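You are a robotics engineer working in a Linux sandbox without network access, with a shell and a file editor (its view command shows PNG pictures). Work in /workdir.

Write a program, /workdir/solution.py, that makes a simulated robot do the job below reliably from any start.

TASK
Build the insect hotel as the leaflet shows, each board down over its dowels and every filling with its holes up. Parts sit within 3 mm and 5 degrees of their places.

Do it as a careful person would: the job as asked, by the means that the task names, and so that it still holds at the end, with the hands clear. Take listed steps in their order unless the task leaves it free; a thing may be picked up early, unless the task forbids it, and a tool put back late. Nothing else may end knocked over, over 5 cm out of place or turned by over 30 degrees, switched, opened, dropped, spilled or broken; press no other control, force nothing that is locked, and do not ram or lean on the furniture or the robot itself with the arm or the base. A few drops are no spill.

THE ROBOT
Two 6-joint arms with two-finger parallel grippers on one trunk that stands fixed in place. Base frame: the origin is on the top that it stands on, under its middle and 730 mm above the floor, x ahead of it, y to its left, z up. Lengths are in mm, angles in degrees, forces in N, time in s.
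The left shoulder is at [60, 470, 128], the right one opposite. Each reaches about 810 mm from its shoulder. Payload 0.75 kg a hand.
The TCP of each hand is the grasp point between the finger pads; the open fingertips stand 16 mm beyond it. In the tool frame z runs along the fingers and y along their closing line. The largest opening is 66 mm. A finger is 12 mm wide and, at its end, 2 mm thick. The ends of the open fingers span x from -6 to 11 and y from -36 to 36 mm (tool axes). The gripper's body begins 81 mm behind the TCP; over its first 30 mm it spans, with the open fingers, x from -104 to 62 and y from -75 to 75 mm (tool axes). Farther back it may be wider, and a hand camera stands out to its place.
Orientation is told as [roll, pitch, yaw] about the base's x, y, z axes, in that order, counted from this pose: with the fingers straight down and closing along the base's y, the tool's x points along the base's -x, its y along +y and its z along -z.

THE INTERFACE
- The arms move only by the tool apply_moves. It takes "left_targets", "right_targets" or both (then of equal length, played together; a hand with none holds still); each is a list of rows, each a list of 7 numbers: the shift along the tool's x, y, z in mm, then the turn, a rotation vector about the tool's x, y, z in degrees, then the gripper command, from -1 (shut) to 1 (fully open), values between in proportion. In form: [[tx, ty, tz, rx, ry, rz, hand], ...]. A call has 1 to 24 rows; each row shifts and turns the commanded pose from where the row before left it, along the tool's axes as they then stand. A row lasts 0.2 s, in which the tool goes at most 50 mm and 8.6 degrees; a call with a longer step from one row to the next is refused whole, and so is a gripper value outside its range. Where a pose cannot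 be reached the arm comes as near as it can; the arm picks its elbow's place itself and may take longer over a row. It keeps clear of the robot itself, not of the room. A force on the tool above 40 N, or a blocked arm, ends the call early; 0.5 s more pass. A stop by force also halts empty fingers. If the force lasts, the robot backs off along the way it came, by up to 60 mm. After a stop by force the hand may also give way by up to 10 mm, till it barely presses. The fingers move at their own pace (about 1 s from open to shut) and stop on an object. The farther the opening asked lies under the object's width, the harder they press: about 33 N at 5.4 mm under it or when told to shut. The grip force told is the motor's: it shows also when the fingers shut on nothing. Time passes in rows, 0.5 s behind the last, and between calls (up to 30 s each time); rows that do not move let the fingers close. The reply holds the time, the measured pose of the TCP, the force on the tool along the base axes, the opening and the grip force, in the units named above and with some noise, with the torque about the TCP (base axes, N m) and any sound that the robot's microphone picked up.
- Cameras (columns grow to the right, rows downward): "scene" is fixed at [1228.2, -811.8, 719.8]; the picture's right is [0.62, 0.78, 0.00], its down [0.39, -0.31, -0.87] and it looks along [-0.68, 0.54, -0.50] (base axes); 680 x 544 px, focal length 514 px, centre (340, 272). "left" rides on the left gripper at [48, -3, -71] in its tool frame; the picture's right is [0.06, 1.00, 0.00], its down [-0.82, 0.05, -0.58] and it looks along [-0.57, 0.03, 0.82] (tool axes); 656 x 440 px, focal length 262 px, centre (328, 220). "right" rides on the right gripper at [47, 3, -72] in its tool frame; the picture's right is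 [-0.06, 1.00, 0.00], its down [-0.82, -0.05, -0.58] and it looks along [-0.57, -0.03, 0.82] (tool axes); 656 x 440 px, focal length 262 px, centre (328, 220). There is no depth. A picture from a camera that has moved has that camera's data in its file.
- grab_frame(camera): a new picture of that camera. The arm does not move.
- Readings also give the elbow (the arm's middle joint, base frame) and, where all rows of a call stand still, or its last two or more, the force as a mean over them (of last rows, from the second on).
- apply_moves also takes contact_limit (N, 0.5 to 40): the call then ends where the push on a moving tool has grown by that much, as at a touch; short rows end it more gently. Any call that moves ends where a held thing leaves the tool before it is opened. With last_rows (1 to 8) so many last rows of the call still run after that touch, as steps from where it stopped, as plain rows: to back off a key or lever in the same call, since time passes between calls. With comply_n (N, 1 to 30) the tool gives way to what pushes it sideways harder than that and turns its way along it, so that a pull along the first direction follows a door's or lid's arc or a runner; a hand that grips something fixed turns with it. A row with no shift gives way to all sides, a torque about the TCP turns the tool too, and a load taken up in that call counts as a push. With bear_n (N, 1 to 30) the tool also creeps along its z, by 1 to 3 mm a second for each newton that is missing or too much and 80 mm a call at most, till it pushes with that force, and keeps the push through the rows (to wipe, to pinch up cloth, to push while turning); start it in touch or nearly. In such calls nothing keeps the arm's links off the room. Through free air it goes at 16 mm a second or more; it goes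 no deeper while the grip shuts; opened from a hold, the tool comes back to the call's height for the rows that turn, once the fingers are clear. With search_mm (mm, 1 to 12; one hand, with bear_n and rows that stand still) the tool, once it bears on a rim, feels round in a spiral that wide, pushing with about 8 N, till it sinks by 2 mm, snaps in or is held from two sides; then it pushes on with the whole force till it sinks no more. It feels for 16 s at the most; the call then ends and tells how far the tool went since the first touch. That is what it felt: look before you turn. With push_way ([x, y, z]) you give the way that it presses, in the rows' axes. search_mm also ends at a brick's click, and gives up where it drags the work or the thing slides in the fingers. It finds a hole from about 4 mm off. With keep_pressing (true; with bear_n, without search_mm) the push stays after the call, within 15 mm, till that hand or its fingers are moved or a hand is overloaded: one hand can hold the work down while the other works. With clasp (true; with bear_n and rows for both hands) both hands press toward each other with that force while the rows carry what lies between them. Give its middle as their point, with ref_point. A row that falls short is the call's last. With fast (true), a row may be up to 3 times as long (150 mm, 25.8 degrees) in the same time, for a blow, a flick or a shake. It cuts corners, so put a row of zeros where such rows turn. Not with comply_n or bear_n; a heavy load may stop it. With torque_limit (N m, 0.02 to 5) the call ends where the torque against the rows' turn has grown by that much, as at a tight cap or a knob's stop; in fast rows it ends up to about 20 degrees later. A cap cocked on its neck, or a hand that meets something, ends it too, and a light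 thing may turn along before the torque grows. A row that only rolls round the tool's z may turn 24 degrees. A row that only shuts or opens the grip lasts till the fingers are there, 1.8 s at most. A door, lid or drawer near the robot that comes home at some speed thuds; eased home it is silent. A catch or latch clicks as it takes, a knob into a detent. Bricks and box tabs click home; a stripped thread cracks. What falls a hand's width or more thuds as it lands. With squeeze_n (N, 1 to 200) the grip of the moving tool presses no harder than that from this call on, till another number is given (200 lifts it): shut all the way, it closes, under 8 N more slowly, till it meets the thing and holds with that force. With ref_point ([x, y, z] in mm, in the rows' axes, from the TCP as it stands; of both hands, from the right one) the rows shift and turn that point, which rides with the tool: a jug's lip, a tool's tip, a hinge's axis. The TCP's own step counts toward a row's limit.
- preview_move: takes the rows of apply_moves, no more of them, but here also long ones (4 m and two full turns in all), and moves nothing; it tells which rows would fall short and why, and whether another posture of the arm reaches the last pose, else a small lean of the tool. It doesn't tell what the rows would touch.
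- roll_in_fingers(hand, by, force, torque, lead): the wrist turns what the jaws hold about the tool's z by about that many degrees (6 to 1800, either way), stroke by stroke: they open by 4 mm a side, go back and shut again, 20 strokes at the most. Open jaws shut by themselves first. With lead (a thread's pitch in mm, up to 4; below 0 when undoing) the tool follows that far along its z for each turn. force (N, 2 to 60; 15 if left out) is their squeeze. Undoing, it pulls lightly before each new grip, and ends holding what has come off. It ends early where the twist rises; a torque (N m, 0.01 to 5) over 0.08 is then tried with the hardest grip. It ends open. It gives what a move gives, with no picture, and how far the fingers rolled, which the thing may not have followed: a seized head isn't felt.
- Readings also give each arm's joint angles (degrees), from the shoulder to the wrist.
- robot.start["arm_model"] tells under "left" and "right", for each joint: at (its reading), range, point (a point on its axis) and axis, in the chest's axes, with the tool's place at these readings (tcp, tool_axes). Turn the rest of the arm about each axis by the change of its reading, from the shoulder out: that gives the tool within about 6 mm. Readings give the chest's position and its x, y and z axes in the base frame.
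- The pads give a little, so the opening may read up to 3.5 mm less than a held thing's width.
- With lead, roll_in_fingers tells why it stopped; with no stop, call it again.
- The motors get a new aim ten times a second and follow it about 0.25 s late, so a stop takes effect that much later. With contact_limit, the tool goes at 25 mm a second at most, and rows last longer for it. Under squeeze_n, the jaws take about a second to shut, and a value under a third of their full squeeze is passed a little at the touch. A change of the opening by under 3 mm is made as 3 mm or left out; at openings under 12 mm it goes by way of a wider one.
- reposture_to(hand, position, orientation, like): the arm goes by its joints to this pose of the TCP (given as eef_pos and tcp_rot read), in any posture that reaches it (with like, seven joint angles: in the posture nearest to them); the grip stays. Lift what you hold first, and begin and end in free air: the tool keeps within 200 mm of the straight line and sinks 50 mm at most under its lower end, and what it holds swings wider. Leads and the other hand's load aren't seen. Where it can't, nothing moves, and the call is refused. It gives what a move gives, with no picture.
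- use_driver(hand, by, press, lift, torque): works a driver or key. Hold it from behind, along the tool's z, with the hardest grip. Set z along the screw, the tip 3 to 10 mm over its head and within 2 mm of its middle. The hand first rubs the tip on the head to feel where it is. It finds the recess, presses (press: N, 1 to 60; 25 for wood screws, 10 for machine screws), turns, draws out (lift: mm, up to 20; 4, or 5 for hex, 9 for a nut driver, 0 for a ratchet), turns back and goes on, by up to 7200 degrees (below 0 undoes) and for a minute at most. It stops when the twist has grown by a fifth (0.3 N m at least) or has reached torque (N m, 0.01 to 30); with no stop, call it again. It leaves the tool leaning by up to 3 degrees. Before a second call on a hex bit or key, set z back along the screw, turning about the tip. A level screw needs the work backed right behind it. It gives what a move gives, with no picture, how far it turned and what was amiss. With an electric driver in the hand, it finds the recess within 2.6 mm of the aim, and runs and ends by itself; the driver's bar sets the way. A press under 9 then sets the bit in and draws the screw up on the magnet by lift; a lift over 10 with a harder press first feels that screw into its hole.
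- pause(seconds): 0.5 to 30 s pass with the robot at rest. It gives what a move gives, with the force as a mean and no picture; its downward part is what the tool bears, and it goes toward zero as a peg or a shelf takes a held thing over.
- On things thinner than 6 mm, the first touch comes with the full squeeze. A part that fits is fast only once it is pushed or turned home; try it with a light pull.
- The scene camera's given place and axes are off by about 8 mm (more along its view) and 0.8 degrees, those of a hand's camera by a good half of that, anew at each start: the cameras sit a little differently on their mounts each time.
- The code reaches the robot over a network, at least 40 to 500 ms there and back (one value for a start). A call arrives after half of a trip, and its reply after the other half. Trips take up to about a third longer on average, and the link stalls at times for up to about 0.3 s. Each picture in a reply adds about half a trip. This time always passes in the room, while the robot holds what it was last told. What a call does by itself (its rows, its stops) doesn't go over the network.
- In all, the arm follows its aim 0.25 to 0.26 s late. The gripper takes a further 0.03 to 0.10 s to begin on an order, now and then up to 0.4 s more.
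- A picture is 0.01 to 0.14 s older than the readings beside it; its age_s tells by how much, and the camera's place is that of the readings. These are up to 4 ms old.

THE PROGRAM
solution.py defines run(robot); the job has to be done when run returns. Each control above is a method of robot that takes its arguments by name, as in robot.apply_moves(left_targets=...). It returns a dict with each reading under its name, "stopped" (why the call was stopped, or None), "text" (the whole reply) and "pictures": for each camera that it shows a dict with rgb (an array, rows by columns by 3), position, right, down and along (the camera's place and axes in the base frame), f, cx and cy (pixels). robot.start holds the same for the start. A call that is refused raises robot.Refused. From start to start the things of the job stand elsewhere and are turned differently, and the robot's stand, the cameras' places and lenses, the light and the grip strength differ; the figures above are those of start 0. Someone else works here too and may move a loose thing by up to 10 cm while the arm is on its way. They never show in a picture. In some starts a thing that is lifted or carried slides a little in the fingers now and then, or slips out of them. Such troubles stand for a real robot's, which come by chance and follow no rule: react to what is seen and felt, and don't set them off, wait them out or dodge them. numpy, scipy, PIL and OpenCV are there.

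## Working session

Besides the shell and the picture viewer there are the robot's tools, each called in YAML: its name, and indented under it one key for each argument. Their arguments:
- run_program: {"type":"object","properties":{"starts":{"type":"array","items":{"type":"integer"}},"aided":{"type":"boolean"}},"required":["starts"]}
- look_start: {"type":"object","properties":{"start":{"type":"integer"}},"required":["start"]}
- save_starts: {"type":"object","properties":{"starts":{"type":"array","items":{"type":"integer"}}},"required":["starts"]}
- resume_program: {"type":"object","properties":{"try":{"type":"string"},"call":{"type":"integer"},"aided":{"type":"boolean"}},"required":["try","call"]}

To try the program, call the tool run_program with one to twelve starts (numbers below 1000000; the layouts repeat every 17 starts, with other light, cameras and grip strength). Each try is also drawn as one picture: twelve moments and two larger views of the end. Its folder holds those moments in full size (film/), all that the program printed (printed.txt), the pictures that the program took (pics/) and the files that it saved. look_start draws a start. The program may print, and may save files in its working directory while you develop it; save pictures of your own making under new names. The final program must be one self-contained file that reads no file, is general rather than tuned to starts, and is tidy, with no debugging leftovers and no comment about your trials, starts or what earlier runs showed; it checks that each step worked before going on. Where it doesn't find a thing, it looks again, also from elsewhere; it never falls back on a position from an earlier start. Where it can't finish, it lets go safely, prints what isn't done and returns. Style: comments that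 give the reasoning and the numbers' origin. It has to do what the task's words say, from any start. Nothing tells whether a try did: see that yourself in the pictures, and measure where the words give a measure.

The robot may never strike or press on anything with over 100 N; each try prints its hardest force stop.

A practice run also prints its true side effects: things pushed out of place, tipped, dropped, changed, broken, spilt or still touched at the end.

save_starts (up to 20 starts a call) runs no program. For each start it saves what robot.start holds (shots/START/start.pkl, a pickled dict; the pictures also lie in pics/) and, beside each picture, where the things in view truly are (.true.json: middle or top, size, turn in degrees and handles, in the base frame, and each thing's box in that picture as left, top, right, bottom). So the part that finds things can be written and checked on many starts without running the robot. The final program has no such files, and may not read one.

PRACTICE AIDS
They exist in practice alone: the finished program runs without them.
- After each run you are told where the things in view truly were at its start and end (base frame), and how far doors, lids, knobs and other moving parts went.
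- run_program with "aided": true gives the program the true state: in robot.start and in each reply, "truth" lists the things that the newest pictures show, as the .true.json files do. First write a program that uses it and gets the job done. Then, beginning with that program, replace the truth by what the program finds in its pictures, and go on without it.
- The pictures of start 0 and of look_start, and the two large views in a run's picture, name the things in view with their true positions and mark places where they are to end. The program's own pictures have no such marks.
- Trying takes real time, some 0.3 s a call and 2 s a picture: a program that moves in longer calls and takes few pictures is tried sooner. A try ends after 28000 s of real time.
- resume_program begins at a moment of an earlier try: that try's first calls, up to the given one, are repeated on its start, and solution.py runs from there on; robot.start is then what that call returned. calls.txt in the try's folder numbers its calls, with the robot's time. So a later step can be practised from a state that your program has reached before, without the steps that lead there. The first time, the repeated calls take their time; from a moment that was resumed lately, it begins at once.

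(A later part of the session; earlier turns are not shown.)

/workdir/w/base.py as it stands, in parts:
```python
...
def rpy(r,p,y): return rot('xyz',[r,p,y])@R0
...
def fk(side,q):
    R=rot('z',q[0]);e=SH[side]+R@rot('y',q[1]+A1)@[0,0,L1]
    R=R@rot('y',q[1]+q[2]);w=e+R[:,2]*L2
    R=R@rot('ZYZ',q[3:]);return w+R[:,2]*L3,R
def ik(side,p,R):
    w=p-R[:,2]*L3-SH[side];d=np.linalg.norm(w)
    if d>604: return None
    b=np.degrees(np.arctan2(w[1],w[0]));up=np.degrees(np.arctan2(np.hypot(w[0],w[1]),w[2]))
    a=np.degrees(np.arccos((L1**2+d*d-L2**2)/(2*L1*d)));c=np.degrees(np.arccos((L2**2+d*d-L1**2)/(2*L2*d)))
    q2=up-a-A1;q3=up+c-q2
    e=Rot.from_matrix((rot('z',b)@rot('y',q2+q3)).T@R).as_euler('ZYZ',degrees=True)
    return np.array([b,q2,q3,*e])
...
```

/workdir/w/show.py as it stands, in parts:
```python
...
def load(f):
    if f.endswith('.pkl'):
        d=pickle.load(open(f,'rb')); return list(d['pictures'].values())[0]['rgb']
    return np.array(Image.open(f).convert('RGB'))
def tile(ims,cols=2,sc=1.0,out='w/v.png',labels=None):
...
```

View /workdir/w/v.png

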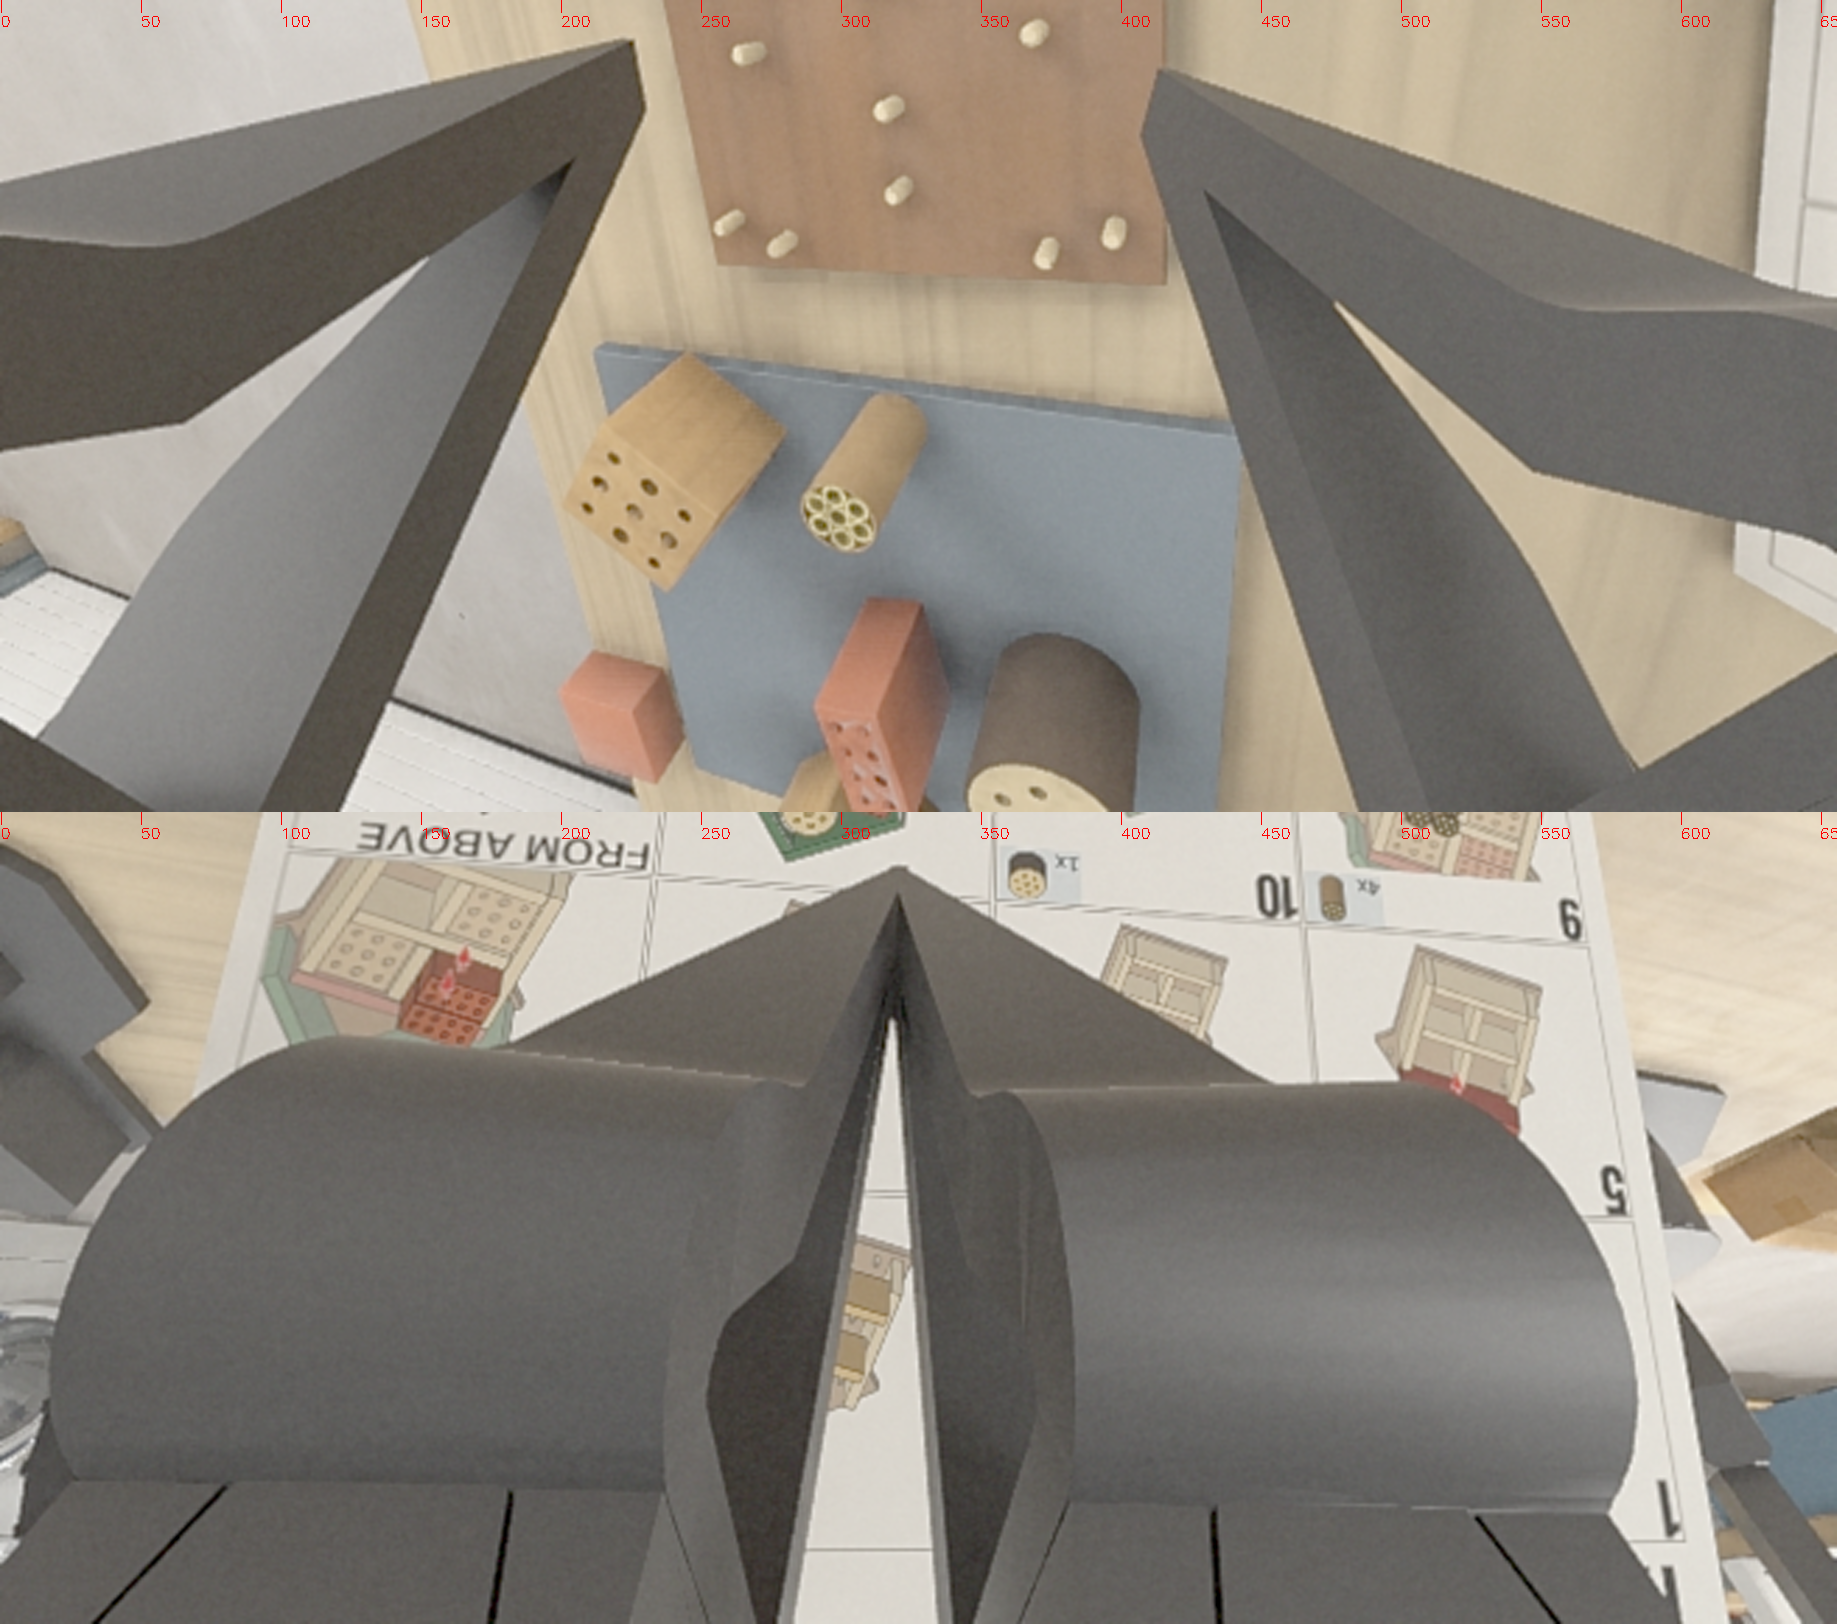

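```bash
cd /workdir; cat > w/t9.py <<'E'
import sys; sys.path.insert(0,'w')
from base import *
log=pickle.load(open('runs/005_start0/log.pkl','rb'))
for s in ('right','left'):
    E=[];Tq=[]
    for sd,tag,q,r in log:
        if sd!=s: continue
        m=ik(s,np.array(r[s+'_eef_pos']),rpy(*r[s+'_tcp_rot']));p,R=fk(s,m)
        J=[]
        for e in np.eye(6):
            p2,R2=fk(s,m+1e-3*e);J.append(np.r_[(p2-p)/1000,Rot.from_matrix(R2@R.T).as_rotvec()]/np.radians(1e-3))
        E.append(m-q);Tq.append(np.array(J)@np.r_[r[s+'_ft_force'],r[s+'_moment']])
    E=np.array(E);Tq=np.array(Tq)
    for j in range(6):
        k=np.polyfit(E[:,j],Tq[:,j],1);print(s,j,'K Nm/deg',k.round(2),'corr',np.corrcoef(E[:,j],Tq[:,j])[0,1].round(2),'tau pct',np.percentile(Tq[:,j],[8,92]),'e pct',np.percentile(E[:,j],[8,92]))
Rc=Rot.from_euler('ZXZ',[-93.45,35.06,180],degrees=True).as_matrix();C=np.array([46.5,-1.1,-68.6])
def ray(x,y,off=0): return Rc@[(x/2.8-328)/261.7,((y-off)/2.8+150-220)/261.7,1]
def pair(a,b,gap,off=0):
    a,b=ray(*a,off),ray(*b,off);t=np.linalg.lstsq(np.c_[-a,b],[0,gap,0],rcond=None)[0];return C+t[0]*a,C+t[1]*b
print('tip near',pair((631,40),(1159,70),66));print('tip far',pair((645,107),(1141,134),66))
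print('knuckle in',pair((170,246),(1570,308),66+8.8))
print('inner cut',pair((574,158),(1205,189),68))
for nm,a,b,c,d in [('corner',(186,423),(1534,470),None,None)]: print(nm,pair(a,b,73))
print('far edge',pair((341,811),(1345,790),75))
for g in (40,46,52): print('blade out',pair((510,1045),(1275,1083),g,812))
for g in (50,56,62): print('knuckle top',pair((330,1037),(1430,1085),g,812),pair((52,1370),(1637,1380),g+4,812))
E
python3 w/t9.py
```

```text
right 0 K Nm/deg [ 0.4  -0.09] corr 0.22 tau pct [-0.41  0.5 ] e pct [0.01 0.49]
right 1 K Nm/deg [-0.09  0.33] corr -0.11 tau pct [-0.84  1.43] e pct [-0.15  2.51]
right 2 K Nm/deg [ 3.1 -0.2] corr 0.75 tau pct [-2.58  2.54] e pct [-0.61  0.62]
right 3 K Nm/deg [0.2 0.2] corr 0.41 tau pct [-0.21  0.19] e pct [-1.38 -0.64]
right 4 K Nm/deg [-1.7   0.06] corr -0.4 tau pct [-2.02  1.83] e pct [-0.26  0.58]
right 5 K Nm/deg [ 0.03 -0.01] corr 0.28 tau pct [-0.04  0.04] e pct [-0.02  0.62]
left 0 K Nm/deg [ 0.59 -0.03] corr 0.4 tau pct [-0.33  0.44] e pct [-0.12  0.37]
left 1 K Nm/deg [0.03 0.23] corr 0.03 tau pct [-0.96  1.25] e pct [-0.76  1.92]
left 2 K Nm/deg [ 2.94 -0.13] corr 0.74 tau pct [-2.24  2.43] e pct [-0.5  0.7]
left 3 K Nm/deg [0.28 0.13] corr 0.58 tau pct [-0.15  0.18] e pct [-0.79 -0.09]
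left 4 K Nm/deg [-0.73  0.  ] corr -0.22 tau pct [-1.78  1.7 ] e pct [-0.53  0.59]
left 5 K Nm/deg [ 0.03 -0.  ] corr 0.28 tau pct [-0.04  0.03] e pct [-0.2  0.4]
tip near (array([  8.26, -34.31,  16.43]), array([ 8.21, 31.69, 16.41]))
tip far (array([ -1.32, -34.21,  16.94]), array([-1.41, 31.79, 16.89]))
knuckle in (array([ 20.34, -38.28, -39.08]), array([ 20.41,  36.52, -39.03]))
inner cut (array([  3.01, -35.09,  -2.63]), array([ 3.08, 32.91, -2.59]))
corner (array([ 12.42, -37.53, -43.98]), array([ 12.52,  35.47, -43.84]))
far edge (array([-22.56, -38.66, -50.82]), array([-21.92,  36.26, -48.49]))
blade out (array([ 22.13, -20.62, -38.91]), array([ 22.04,  19.38, -38.99]))
blade out (array([ 18.47, -23.55, -34.46]), array([ 18.37,  22.45, -34.55]))
blade out (array([ 14.82, -26.48, -30.01]), array([ 14.7 ,  25.52, -30.11]))
knuckle top (array([ 25.28, -25.92, -42.78]), array([ 25.4 ,  24.08, -42.68])) (array([ 21.53, -27.82, -55.86]), array([ 22.11,  26.16, -54.77]))
knuckle top (array([ 22.73, -28.9 , -39.68]), array([ 22.87,  27.1 , -39.57])) (array([ 18.75, -30.78, -54.44]), array([ 19.4 ,  29.18, -53.23]))
knuckle top (array([ 20.19, -31.88, -36.59]), array([ 20.34,  30.12, -36.46])) (array([ 15.98, -33.75, -53.03]), array([ 16.69,  32.21, -51.7 ]))
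```

```bash
cd /workdir; ls; ls w src runs; cat w/base.py; cat src/10_geom.py
```

```text
pics
runs
shots
solution.py
src
start0
w
runs:
002_start1
003_start0
004_start0
005_start0

src:
10_geom.py

w:
base.py
camT.pk
camT2.pk
lst.py
m0.png
m1.png
m2.png
m3.png
mont.py
show.py
t1.py
t2.py
t3.py
t4.py
t5.py
t6.py
t7.py
t8.py
t9.py
v.png
vis0.py
import numpy as np, time, pickle, os
from scipy.spatial.transform import Rotation as Rot
np.set_printoptions(suppress=True,precision=2,linewidth=160)
R0=np.diag([-1.,1,-1])
def rot(ax,a): return Rot.from_euler(ax,a,degrees=True).as_matrix()
def rpy(r,p,y): return rot('xyz',[r,p,y])@R0
def torpy(R): return Rot.from_matrix(R@R0).as_euler('xyz',degrees=True)
SH={'left':np.array([60.,470,128]),'right':np.array([60.,-470,128])}
L1=np.hypot(300,60);L2=300.;L3=199.8;A1=np.degrees(np.arctan2(60,300))
def fk(side,q):
    R=rot('z',q[0]);e=SH[side]+R@rot('y',q[1]+A1)@[0,0,L1]
    R=R@rot('y',q[1]+q[2]);w=e+R[:,2]*L2
    R=R@rot('ZYZ',q[3:]);return w+R[:,2]*L3,R
def ik(side,p,R):
    w=p-R[:,2]*L3-SH[side];d=np.linalg.norm(w)
    if d>604: return None
    b=np.degrees(np.arctan2(w[1],w[0]));up=np.degrees(np.arctan2(np.hypot(w[0],w[1]),w[2]))
    a=np.degrees(np.arccos((L1**2+d*d-L2**2)/(2*L1*d)));c=np.degrees(np.arccos((L2**2+d*d-L1**2)/(2*L2*d)))
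    q2=up-a-A1;q3=up+c-q2
    e=Rot.from_matrix((rot('z',b)@rot('y',q2+q3)).T@R).as_euler('ZYZ',degrees=True)
    return np.array([b,q2,q3,*e])
class A:
    def __init__(s,robot,side):
        s.r=robot;s.side=side;s.last=robot.start;s.g=1.0;s.v=True
        s.sync()
    def sync(s): s.cp,s.cR=s.pose()
    def pose(s): return np.array(s.last[s.side+'_eef_pos'],float),rpy(*s.last[s.side+'_tcp_rot'])
    def rows(s,path,g=None):
        if g is not None: s.g=g
        out=[]
        for p,R in path:
            out.append([*map(float,s.cR.T@(p-s.cp)),*map(float,Rot.from_matrix(s.cR.T@R).as_rotvec(degrees=True)),s.g])
            s.cp,s.cR=np.array(p,float),R
        return out
    def line(s,p,R,step=40,ang=8):
        rv=Rot.from_matrix(s.cR.T@R).as_rotvec()
        n=int(max(1,np.ceil(np.linalg.norm(p-s.cp)/step),np.ceil(np.degrees(np.linalg.norm(rv))/ang)))
        return [(s.cp+(p-s.cp)*i/n,s.cR@Rot.from_rotvec(rv*i/n).as_matrix()) for i in range(1,n+1)]
    def arc(s,p,R,step=40,ang=7):
        a,b=ik(s.side,s.cp,s.cR),ik(s.side,p,R)
        assert a is not None and b is not None,(a,b)
        for n in range(1,200):
            P=[fk(s.side,a+(b-a)*i/n) for i in range(n+1)]
            if all(np.linalg.norm(u[0]-v[0])<step and np.degrees(Rot.from_matrix(u[1].T@v[1]).magnitude())<ang for u,v in zip(P,P[1:])): return P[1:]
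    def go(s,p,R=None,g=None,step=40,ang=8,j=False,**k):
        p=np.array(p,float);R=s.cR if R is None else R
        assert ik(s.side,p,R) is not None,('far',p)
        rows=s.rows((s.arc if j else s.line)(p,R,step,ang),g)
        while rows:
            s.call(rows[:24],**k);rows=rows[24:]
            if s.last['stopped']: s.sync();break
        return s.last
    def call(s,rows,**k):
        s.last=s.r.apply_moves(**{s.side+'_targets':rows},**k)
        L=s.last;d=s.side;p,R=s.pose()
        if s.v: print(d[0],'cmd',s.cp.round(1),'err',(p-s.cp).round(1),Rot.from_matrix(R@s.cR.T).as_rotvec(degrees=True).round(1),'F',L[d+'_ft_force'],'op',L[d+'_opening'],L[d+'_finger_force'],'t',L['clock'],L['stopped'] or '')
        return L
    def snap(s,name,cam=None):
        r=s.r.grab_frame(camera=cam or s.side)
        pickle.dump(r,open(name+'.pkl','wb'))
        return r
def tool(bear,tilt,spin=0):
    return rot('z',bear)@rot('y',180-tilt)@rot('z',-spin)
import cv2
import numpy as np
from scipy.spatial import ConvexHull
from scipy.spatial.transform import Rotation

# ---------------------------------------------------------------------------------------------
# Poses are 4 x 4 matrices; lengths are in mm and angles in degrees.
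# ---------------------------------------------------------------------------------------------

X, Y, Z = np.eye(3)
inv = np.linalg.inv
norm = np.linalg.norm


def rot(axes, angles):
    return Rotation.from_euler(axes, angles, degrees=True).as_matrix()


def turn(vector):
    return Rotation.from_rotvec(np.asarray(vector, float), degrees=True).as_matrix()


def turn_of(R):
    return Rotation.from_matrix(R[:3, :3]).as_rotvec(degrees=True)


def pose(p=(0, 0, 0), R=np.eye(3)):
    T = np.eye(4)
    T[:3, :3], T[:3, 3] = R, p
    return T


def flat(x, y, yaw, z=0.0):
    return pose((x, y, z), rot('z', yaw))


def place(T, points):
    return np.asarray(points, float) @ T[:3, :3].T + T[:3, 3]


def shifted(T, step):
    return pose(T[:3, 3] + step, T[:3, :3])


def twisted(T, twist, about=None):
    """T shifted by twist[:3] and turned by twist[3:] about a point, all in base axes."""
    about = T[:3, 3] if about is None else about
    R = turn(twist[3:])
    return pose(about + twist[:3] + R @ (T[:3, 3] - about), R @ T[:3, :3])


def twist_to(A, B):
    return np.r_[B[:3, 3] - A[:3, 3], turn_of(B[:3, :3] @ A[:3, :3].T)]


def bearing(v):
    return np.degrees(np.arctan2(v[1], v[0]))


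def wrap(angle, period=360.0):
    return (angle + period / 2) % period - period / 2


def unit(v):
    v = np.asarray(v, float)
    return v / np.maximum(norm(v, axis=-1, keepdims=True), 1e-9)
```

```bash
cd /workdir; cat w/vis0.py; cat w/show.py; cat w/t7.py
```

```text
exec(open('src/10_geom.py').read())
PAINT={'table':(190,163,118),'back':(128,82,60),'pine':(220,190,135),'finger':(45,44,44),'mat':(95,108,118)}
def tint(rgb):
    l=np.log(np.asarray(rgb,np.float32)+6)
    return np.stack([l[...,0]-l[...,1],l[...,1]-l[...,2],0.3*l[...,1]],-1)
class Solid:
    def __init__(s,points,paint,step=4.0):
        h=ConvexHull(points);s.points=h.points[h.vertices];s.paint=paint
        _,i=np.unique(h.equations.round(4),axis=0,return_index=True);s.planes=h.equations[i]
        rows=[]
        for f,tri in enumerate(h.simplices):
            for k,g in enumerate(h.neighbors[f]):
                a,b=h.points[np.delete(tri,k)];n1,n2=h.equations[f,:3],h.equations[g,:3]
                if g>f and n1@n2<0.9999:
                    n=max(1,round(norm(b-a)/step))
                    rows+=[(a+(b-a)*(j+.5)/n,unit(b-a),n1,n2) for j in range(n)]
        s.edges=np.array(rows)
def prism(outline,z0,z1,paint,step=4.): return Solid([(x,y,z) for x,y in outline for z in (z0,z1)],paint,step)
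def lathe(x,y,profile,paint,n=12,step=4.):
    a=np.arange(n)*2*np.pi/n
    return Solid([(x+r*np.cos(t),y+r*np.sin(t),z) for r,z in profile for t in a],paint,step)
class View:
    def __init__(s,pic):
        s.rgb=np.asarray(pic['rgb'],np.float32);s.f=pic['f'];s.c=np.array([pic['cx'],pic['cy']])-0.5
        R=Rotation.from_matrix(np.array([pic['right'],pic['down'],pic['along']]).T).as_matrix()
        s.T=pose(pic['position'],R);s.told=s.T.copy()
        g=cv2.blur(s.rgb,(3,3));s.hidden=cv2.dilate(cv2.morphologyEx(((g.max(2)<100)&(g.max(2)-g.min(2)<0.2*g.max(2)+3)).astype('u1'),cv2.MORPH_OPEN,np.ones((5,5))),np.ones((9,9)))>0
    def project(s,P):
        q=place(inv(s.T),P);return s.c+s.f*q[...,:2]/np.maximum(q[...,2:],1e-3),q[...,2]
    def rays(s,uv): return np.concatenate([(uv-s.c)/s.f,np.ones(uv.shape[:-1]+(1,))],-1)@s.T[:3,:3].T
def sample(img,uv):
    u=uv.astype(np.float32).reshape(-1,uv.shape[-2],2) if uv.ndim>2 else uv.astype(np.float32)[None]
    return cv2.remap(img,u,None,cv2.INTER_LINEAR,borderMode=cv2.BORDER_REPLICATE).reshape(uv.shape[:-1]+img.shape[2:])
def cast(view,solids,T,uv):
    d=view.rays(uv);C=view.T[:3,3]
    t=np.where(d[:,2]<-1e-3,-C[2]/np.minimum(d[:,2],-1e-3),1e5);col=np.tile(tint(PAINT['table']),(len(d),1))
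    for s in solids:
        n=s.planes[:,:3]@T[:3,:3].T;e=(C-T[:3,3])@n.T+s.planes[:,3];k=d@n.T
        tt=-e/np.where(abs(k)<1e-9,1e-9,k);tin=np.where(k<0,tt,-1e9);f=tin.argmax(1);tin=tin.max(1)
        hit=(tin<np.where(k>=0,tt,1e9).min(1))&(tin<t)&(tin>0)
        t[hit]=tin[hit];col[hit]=tint(PAINT[s.paint])+np.outer(0.3*0.4*(n[f[hit],2]-1),Z)
    return t,col
def marks(view,solids,T):
    E=np.concatenate([s.edges for s in solids]);idx=np.concatenate([[i]*len(s.edges) for i,s in enumerate(solids)])
    P=place(T,E[:,0]);D,n1,n2=(E[:,k]@T[:3,:3].T for k in(1,2,3));v=view.T[:3,3]-P
    f1,f2=(n1*v).sum(1)>0,(n2*v).sum(1)>0
    uv,z=view.project(P);h,w=view.hidden.shape
    ok=((f1!=f2)|(f1&f2&((n1*n2).sum(1)<0.7)))&(z>15)&(uv>3).all(1)&(uv<[w-4,h-4]).all(1)
    k=np.flatnonzero(ok);k=k[~view.hidden[uv[k,1].astype(int),uv[k,0].astype(int)]]
    e=unit(view.project(P[k]+0.1*D[k])[0]-uv[k]);n=e[:,::-1]*[1,-1]
    t=cast(view,solids,T,uv[k])[0];c=cast(view,solids,T,uv[k]+1.5*n)[1]-cast(view,solids,T,uv[k]-1.5*n)[1]
    g=(t>z[k]-0.7)&(norm(c,axis=1)>0.06);k=k[g]
    return E[k,0],uv[k],n[g],c[g],idx[k]
def measure(view,uv,n,c,R):
    t=np.arange(-R-2,R+2.01,0.5);e=n[:,::-1]*[1,-1]
    pr=sum(sample(view.rgb,uv[:,None]+t[None,:,None]*n[:,None]+a*e[:,None]) for a in(-1,0,1))/3
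    l=tint(pr);d=l[:,8:]-l[:,:-8];g=norm(pr[:,5:-3]-pr[:,3:-5],axis=2);t=t[4:-4]
    cos=(unit(d)*unit(c)[:,None]).sum(2);size=norm(d,axis=2)/norm(c,axis=1)[:,None]
    peak=np.zeros_like(g,bool);peak[:,1:-1]=(g[:,1:-1]>=g[:,2:])&(g[:,1:-1]>=g[:,:-2])
    sc=peak*np.sqrt(g)*np.clip(cos,0,1)**2*np.minimum(size,1)*np.exp(-0.5*(t/R)**2)
    j=np.clip(sc.argmax(1),1,len(t)-2);i=np.arange(len(j))
    a,b,cc=g[i,j-1],g[i,j],g[i,j+1]
    return t[j]+0.25*(cc-a)/np.maximum(2*b-a-cc,1e-3),sc[i,j]>1.0
import sys,pickle,numpy as np,cv2
from PIL import Image
def load(f):
    if f.endswith('.pkl'):
        d=pickle.load(open(f,'rb')); return list(d['pictures'].values())[0]['rgb']
    return np.array(Image.open(f).convert('RGB'))
def tile(ims,cols=2,sc=1.0,out='w/v.png',labels=None):
    ims=[cv2.resize(i,None,fx=sc,fy=sc,interpolation=cv2.INTER_CUBIC if sc>=1 else cv2.INTER_AREA) for i in ims]
    h=max(i.shape[0] for i in ims);w=max(i.shape[1] for i in ims)
    rows=(len(ims)+cols-1)//cols
    o=np.zeros((rows*h,cols*w,3),np.uint8)
    for k,i in enumerate(ims):
        i=i.copy()
        if labels: cv2.putText(i,str(labels[k]),(4,16),0,0.5,(255,255,0),1)
        o[k//cols*h:k//cols*h+i.shape[0],k%cols*w:k%cols*w+i.shape[1]]=i
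    Image.fromarray(o).save(out)
if __name__=='__main__':
    cols=int(sys.argv[1]);sc=float(sys.argv[2]);F=sys.argv[3:]
    tile([load(f) for f in F],cols,sc,labels=[f.split('/')[-1] for f in F])
import sys,pickle; sys.path.insert(0,'w')
exec(open('w/vis0.py').read())
import base
from scipy.optimize import least_squares
TC=pickle.load(open('w/camT2.pk','rb'))
D=[]
for k in range(30):
    last,r,qc=pickle.load(open(f'runs/005_start0/d{k:02d}.pk','rb'))
    v=View(r['pictures']['left'])
    Tt=pose(last['left_eef_pos'],base.rpy(*last['left_tcp_rot']))
    c=inv(Tt)@v.told
    if k==0:
        st=pickle.load(open('shots/0/start.pkl','rb'));m=st['arm_model']['left'];C0=inv(pose(np.array(m['tcp'])+[0,0,128],Rotation.from_matrix(np.array(m['tool_axes']).T).as_matrix()))@View(st['pictures']['left']).told
    Tt=v.told@inv(C0)
    q=base.ik('left',Tt[:3,3],Tt[:3,:3]);C=TC[k].copy();C[:3,3]=(C[:3,3]-[498,23,0])/1.0035+[498,23,0]
    D.append((q,C,qc,Tt))
    print(twist_to(C0,c).round(1),end=' ') if k<12 else 0
def model(q,x,mode):
    dq=x[:6].copy()
    p,R=base.fk('left',q);w=p-R[:,2]*200-base.SH['left'];rad=rot('z',q[0])[:,0]
    e=306*np.sin(np.radians(q[1]+11.3))
    if mode>0:
        dq[1]+=x[12]*(w@rad+e)/800;dq[2]+=x[13]*(w@rad-e+50*R[:,2]@rad)/300;dq[4]+=x[14]*(R[:,2]@rad);dq[3]+=x[15]*(R[:,2]@rot('z',q[0])[:,1])
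    p,R=base.fk('left',q+dq)
    return twisted(pose(p,R),np.r_[x[16:19],0,0,0])@pose(x[6:9],turn(x[9:12]))@C0
for mode in (0,1):
    def res(x): return np.r_[np.concatenate([twist_to(model(q,x,mode),C)*[1,1,1,3,3,3] for q,C,_,_ in D]),x[:6]/3,x[6:9]/4,x[9:12]/.5,x[12:16]/2,x[16:19]/10]
    x=least_squares(res,np.zeros(19)).x;print(x);r=res(x)[:180].reshape(-1,6)/[1,1,1,3,3,3];print(r.std(0))
B=rot('z',-45)
for (q,C,qc,_),e in list(zip(D,r))[:14]: print(q.round(0),(q-qc).round(1),(e[:3]@B).round(1),(e[3:]@B).round(2))

for n in [0,1,2,3,4]:
  st=pickle.load(open(f'shots/{n}/start.pkl','rb'))
  for sd in ('left','right'):
    m=st['arm_model'][sd];c=inv(pose(np.array(m['tcp'])+[0,0,128],Rotation.from_matrix(np.array(m['tool_axes']).T).as_matrix()))@View(st['pictures'][sd]).told
    print(n,sd,c[:3,3],Rotation.from_matrix(c[:3,:3]).as_euler('ZXZ',degrees=True))
```

View /workdir/start0/pics/000_scene.png

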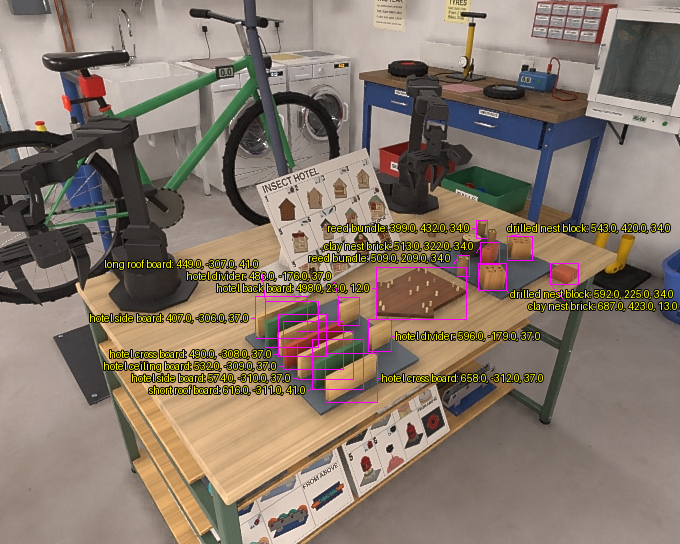

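```bash
cd /workdir; ls shots/0 shots/0/pics; cat > w/lay.py <<'E'
import json,glob,sys,numpy as np,cv2,pickle
from PIL import Image
ims=[]
for n in [0,1,2,3,4,6,7,8,9,10,11,12,13,14,15,16]:
    st=pickle.load(open(f'shots/{n}/start.pkl','rb'))
    p=st['pictures']['scene'];R=np.array([p['right'],p['down'],p['along']]).T
    xs,ys=np.meshgrid(np.arange(900,-100,-2.5),np.arange(600,-600,-2.5),indexing='ij')
    P=np.stack([xs,ys,np.full_like(xs,15)],-1)-p['position'];q=P@R
    uv=(q[...,:2]/q[...,2:]*p['f']+[p['cx'],p['cy']]).astype('f4')
    im=cv2.remap(p['rgb'],uv,None,cv2.INTER_CUBIC)
    def px(x,y): return (int((600-y)/2.5),int((900-x)/2.5))
    for s in (470,-470):
        cv2.circle(im,px(60,s),4,(255,0,0),-1);cv2.circle(im,px(60,s),int(575/2.5),(255,0,0),1);cv2.circle(im,px(60,s),int(700/2.5),(0,0,255),1)
    cv2.putText(im,str(n),(4,20),0,0.7,(255,255,0),2)
    ims.append(im)
sys.path.insert(0,'w');import show
show.tile(ims,4,1.0)
E
python3 w/lay.py; python3 -c "
import json;d=json.load(open('shots/2/pics/000_scene.true.json'));print(json.dumps(d)[:1500])"
```

```text
shots/0:
pics
start.pkl

shots/0/pics:
000_left.json
000_left.png
000_left.true.json
000_right.json
000_right.png
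000_right.true.json
000_scene.json
000_scene.png
000_scene.true.json
{"time_s": 0.0, "things": [{"name": "hotel back board", "centre": [369.0, 51.0, 12.0], "size": [196.0, 246.0, 24.0], "yaw": -49.0, "tilt": 0, "foot_top_z": [0.0, 24.0], "box": [333, 231, 452, 333]}, {"name": "hotel side board", "centre": [198.0, -256.0, 37.0], "size": [131.0, 12.0, 55.0], "yaw": 39.0, "tilt": 0, "foot_top_z": [9.0, 64.0], "box": [265, 161, 290, 214]}, {"name": "hotel side board", "centre": [92.0, -126.0, 37.0], "size": [131.0, 12.0, 55.0], "yaw": 39.0, "tilt": 0, "foot_top_z": [9.0, 64.0], "box": [338, 145, 366, 199]}, {"name": "hotel cross board", "centre": [145.0, -191.0, 37.0], "size": [118.0, 12.0, 55.0], "yaw": 39.0, "tilt": 0, "foot_top_z": [9.0, 64.0], "box": [303, 155, 327, 206]}, {"name": "hotel cross board", "centre": [251.0, -321.0, 37.0], "size": [118.0, 12.0, 55.0], "yaw": 39.0, "tilt": 0, "foot_top_z": [9.0, 64.0], "box": [228, 171, 250, 225]}, {"name": "hotel divider", "centre": [312.0, -187.0, 37.0], "size": [52.0, 12.0, 55.0], "yaw": 39.0, "tilt": 0, "foot_top_z": [9.0, 64.0], "box": [280, 208, 296, 247]}, {"name": "hotel divider", "centre": [242.0, -101.0, 37.0], "size": [52.0, 12.0, 55.0], "yaw": 39.0, "tilt": 0, "foot_top_z": [9.0, 64.0], "box": [333, 195, 348, 233]}, {"name": "hotel ceiling board", "centre": [171.0, -224.0, 37.0], "size": [144.0, 12.0, 55.0], "yaw": 39.0, "tilt": 0, "foot_top_z": [9.0, 64.0], "box": [283, 155, 311, 214]}, {"name": "long roof board", "centre": [118.0, -159.0, 41.0], "size": [130.0, 12.0, 64.0], "yaw": 39.0
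```

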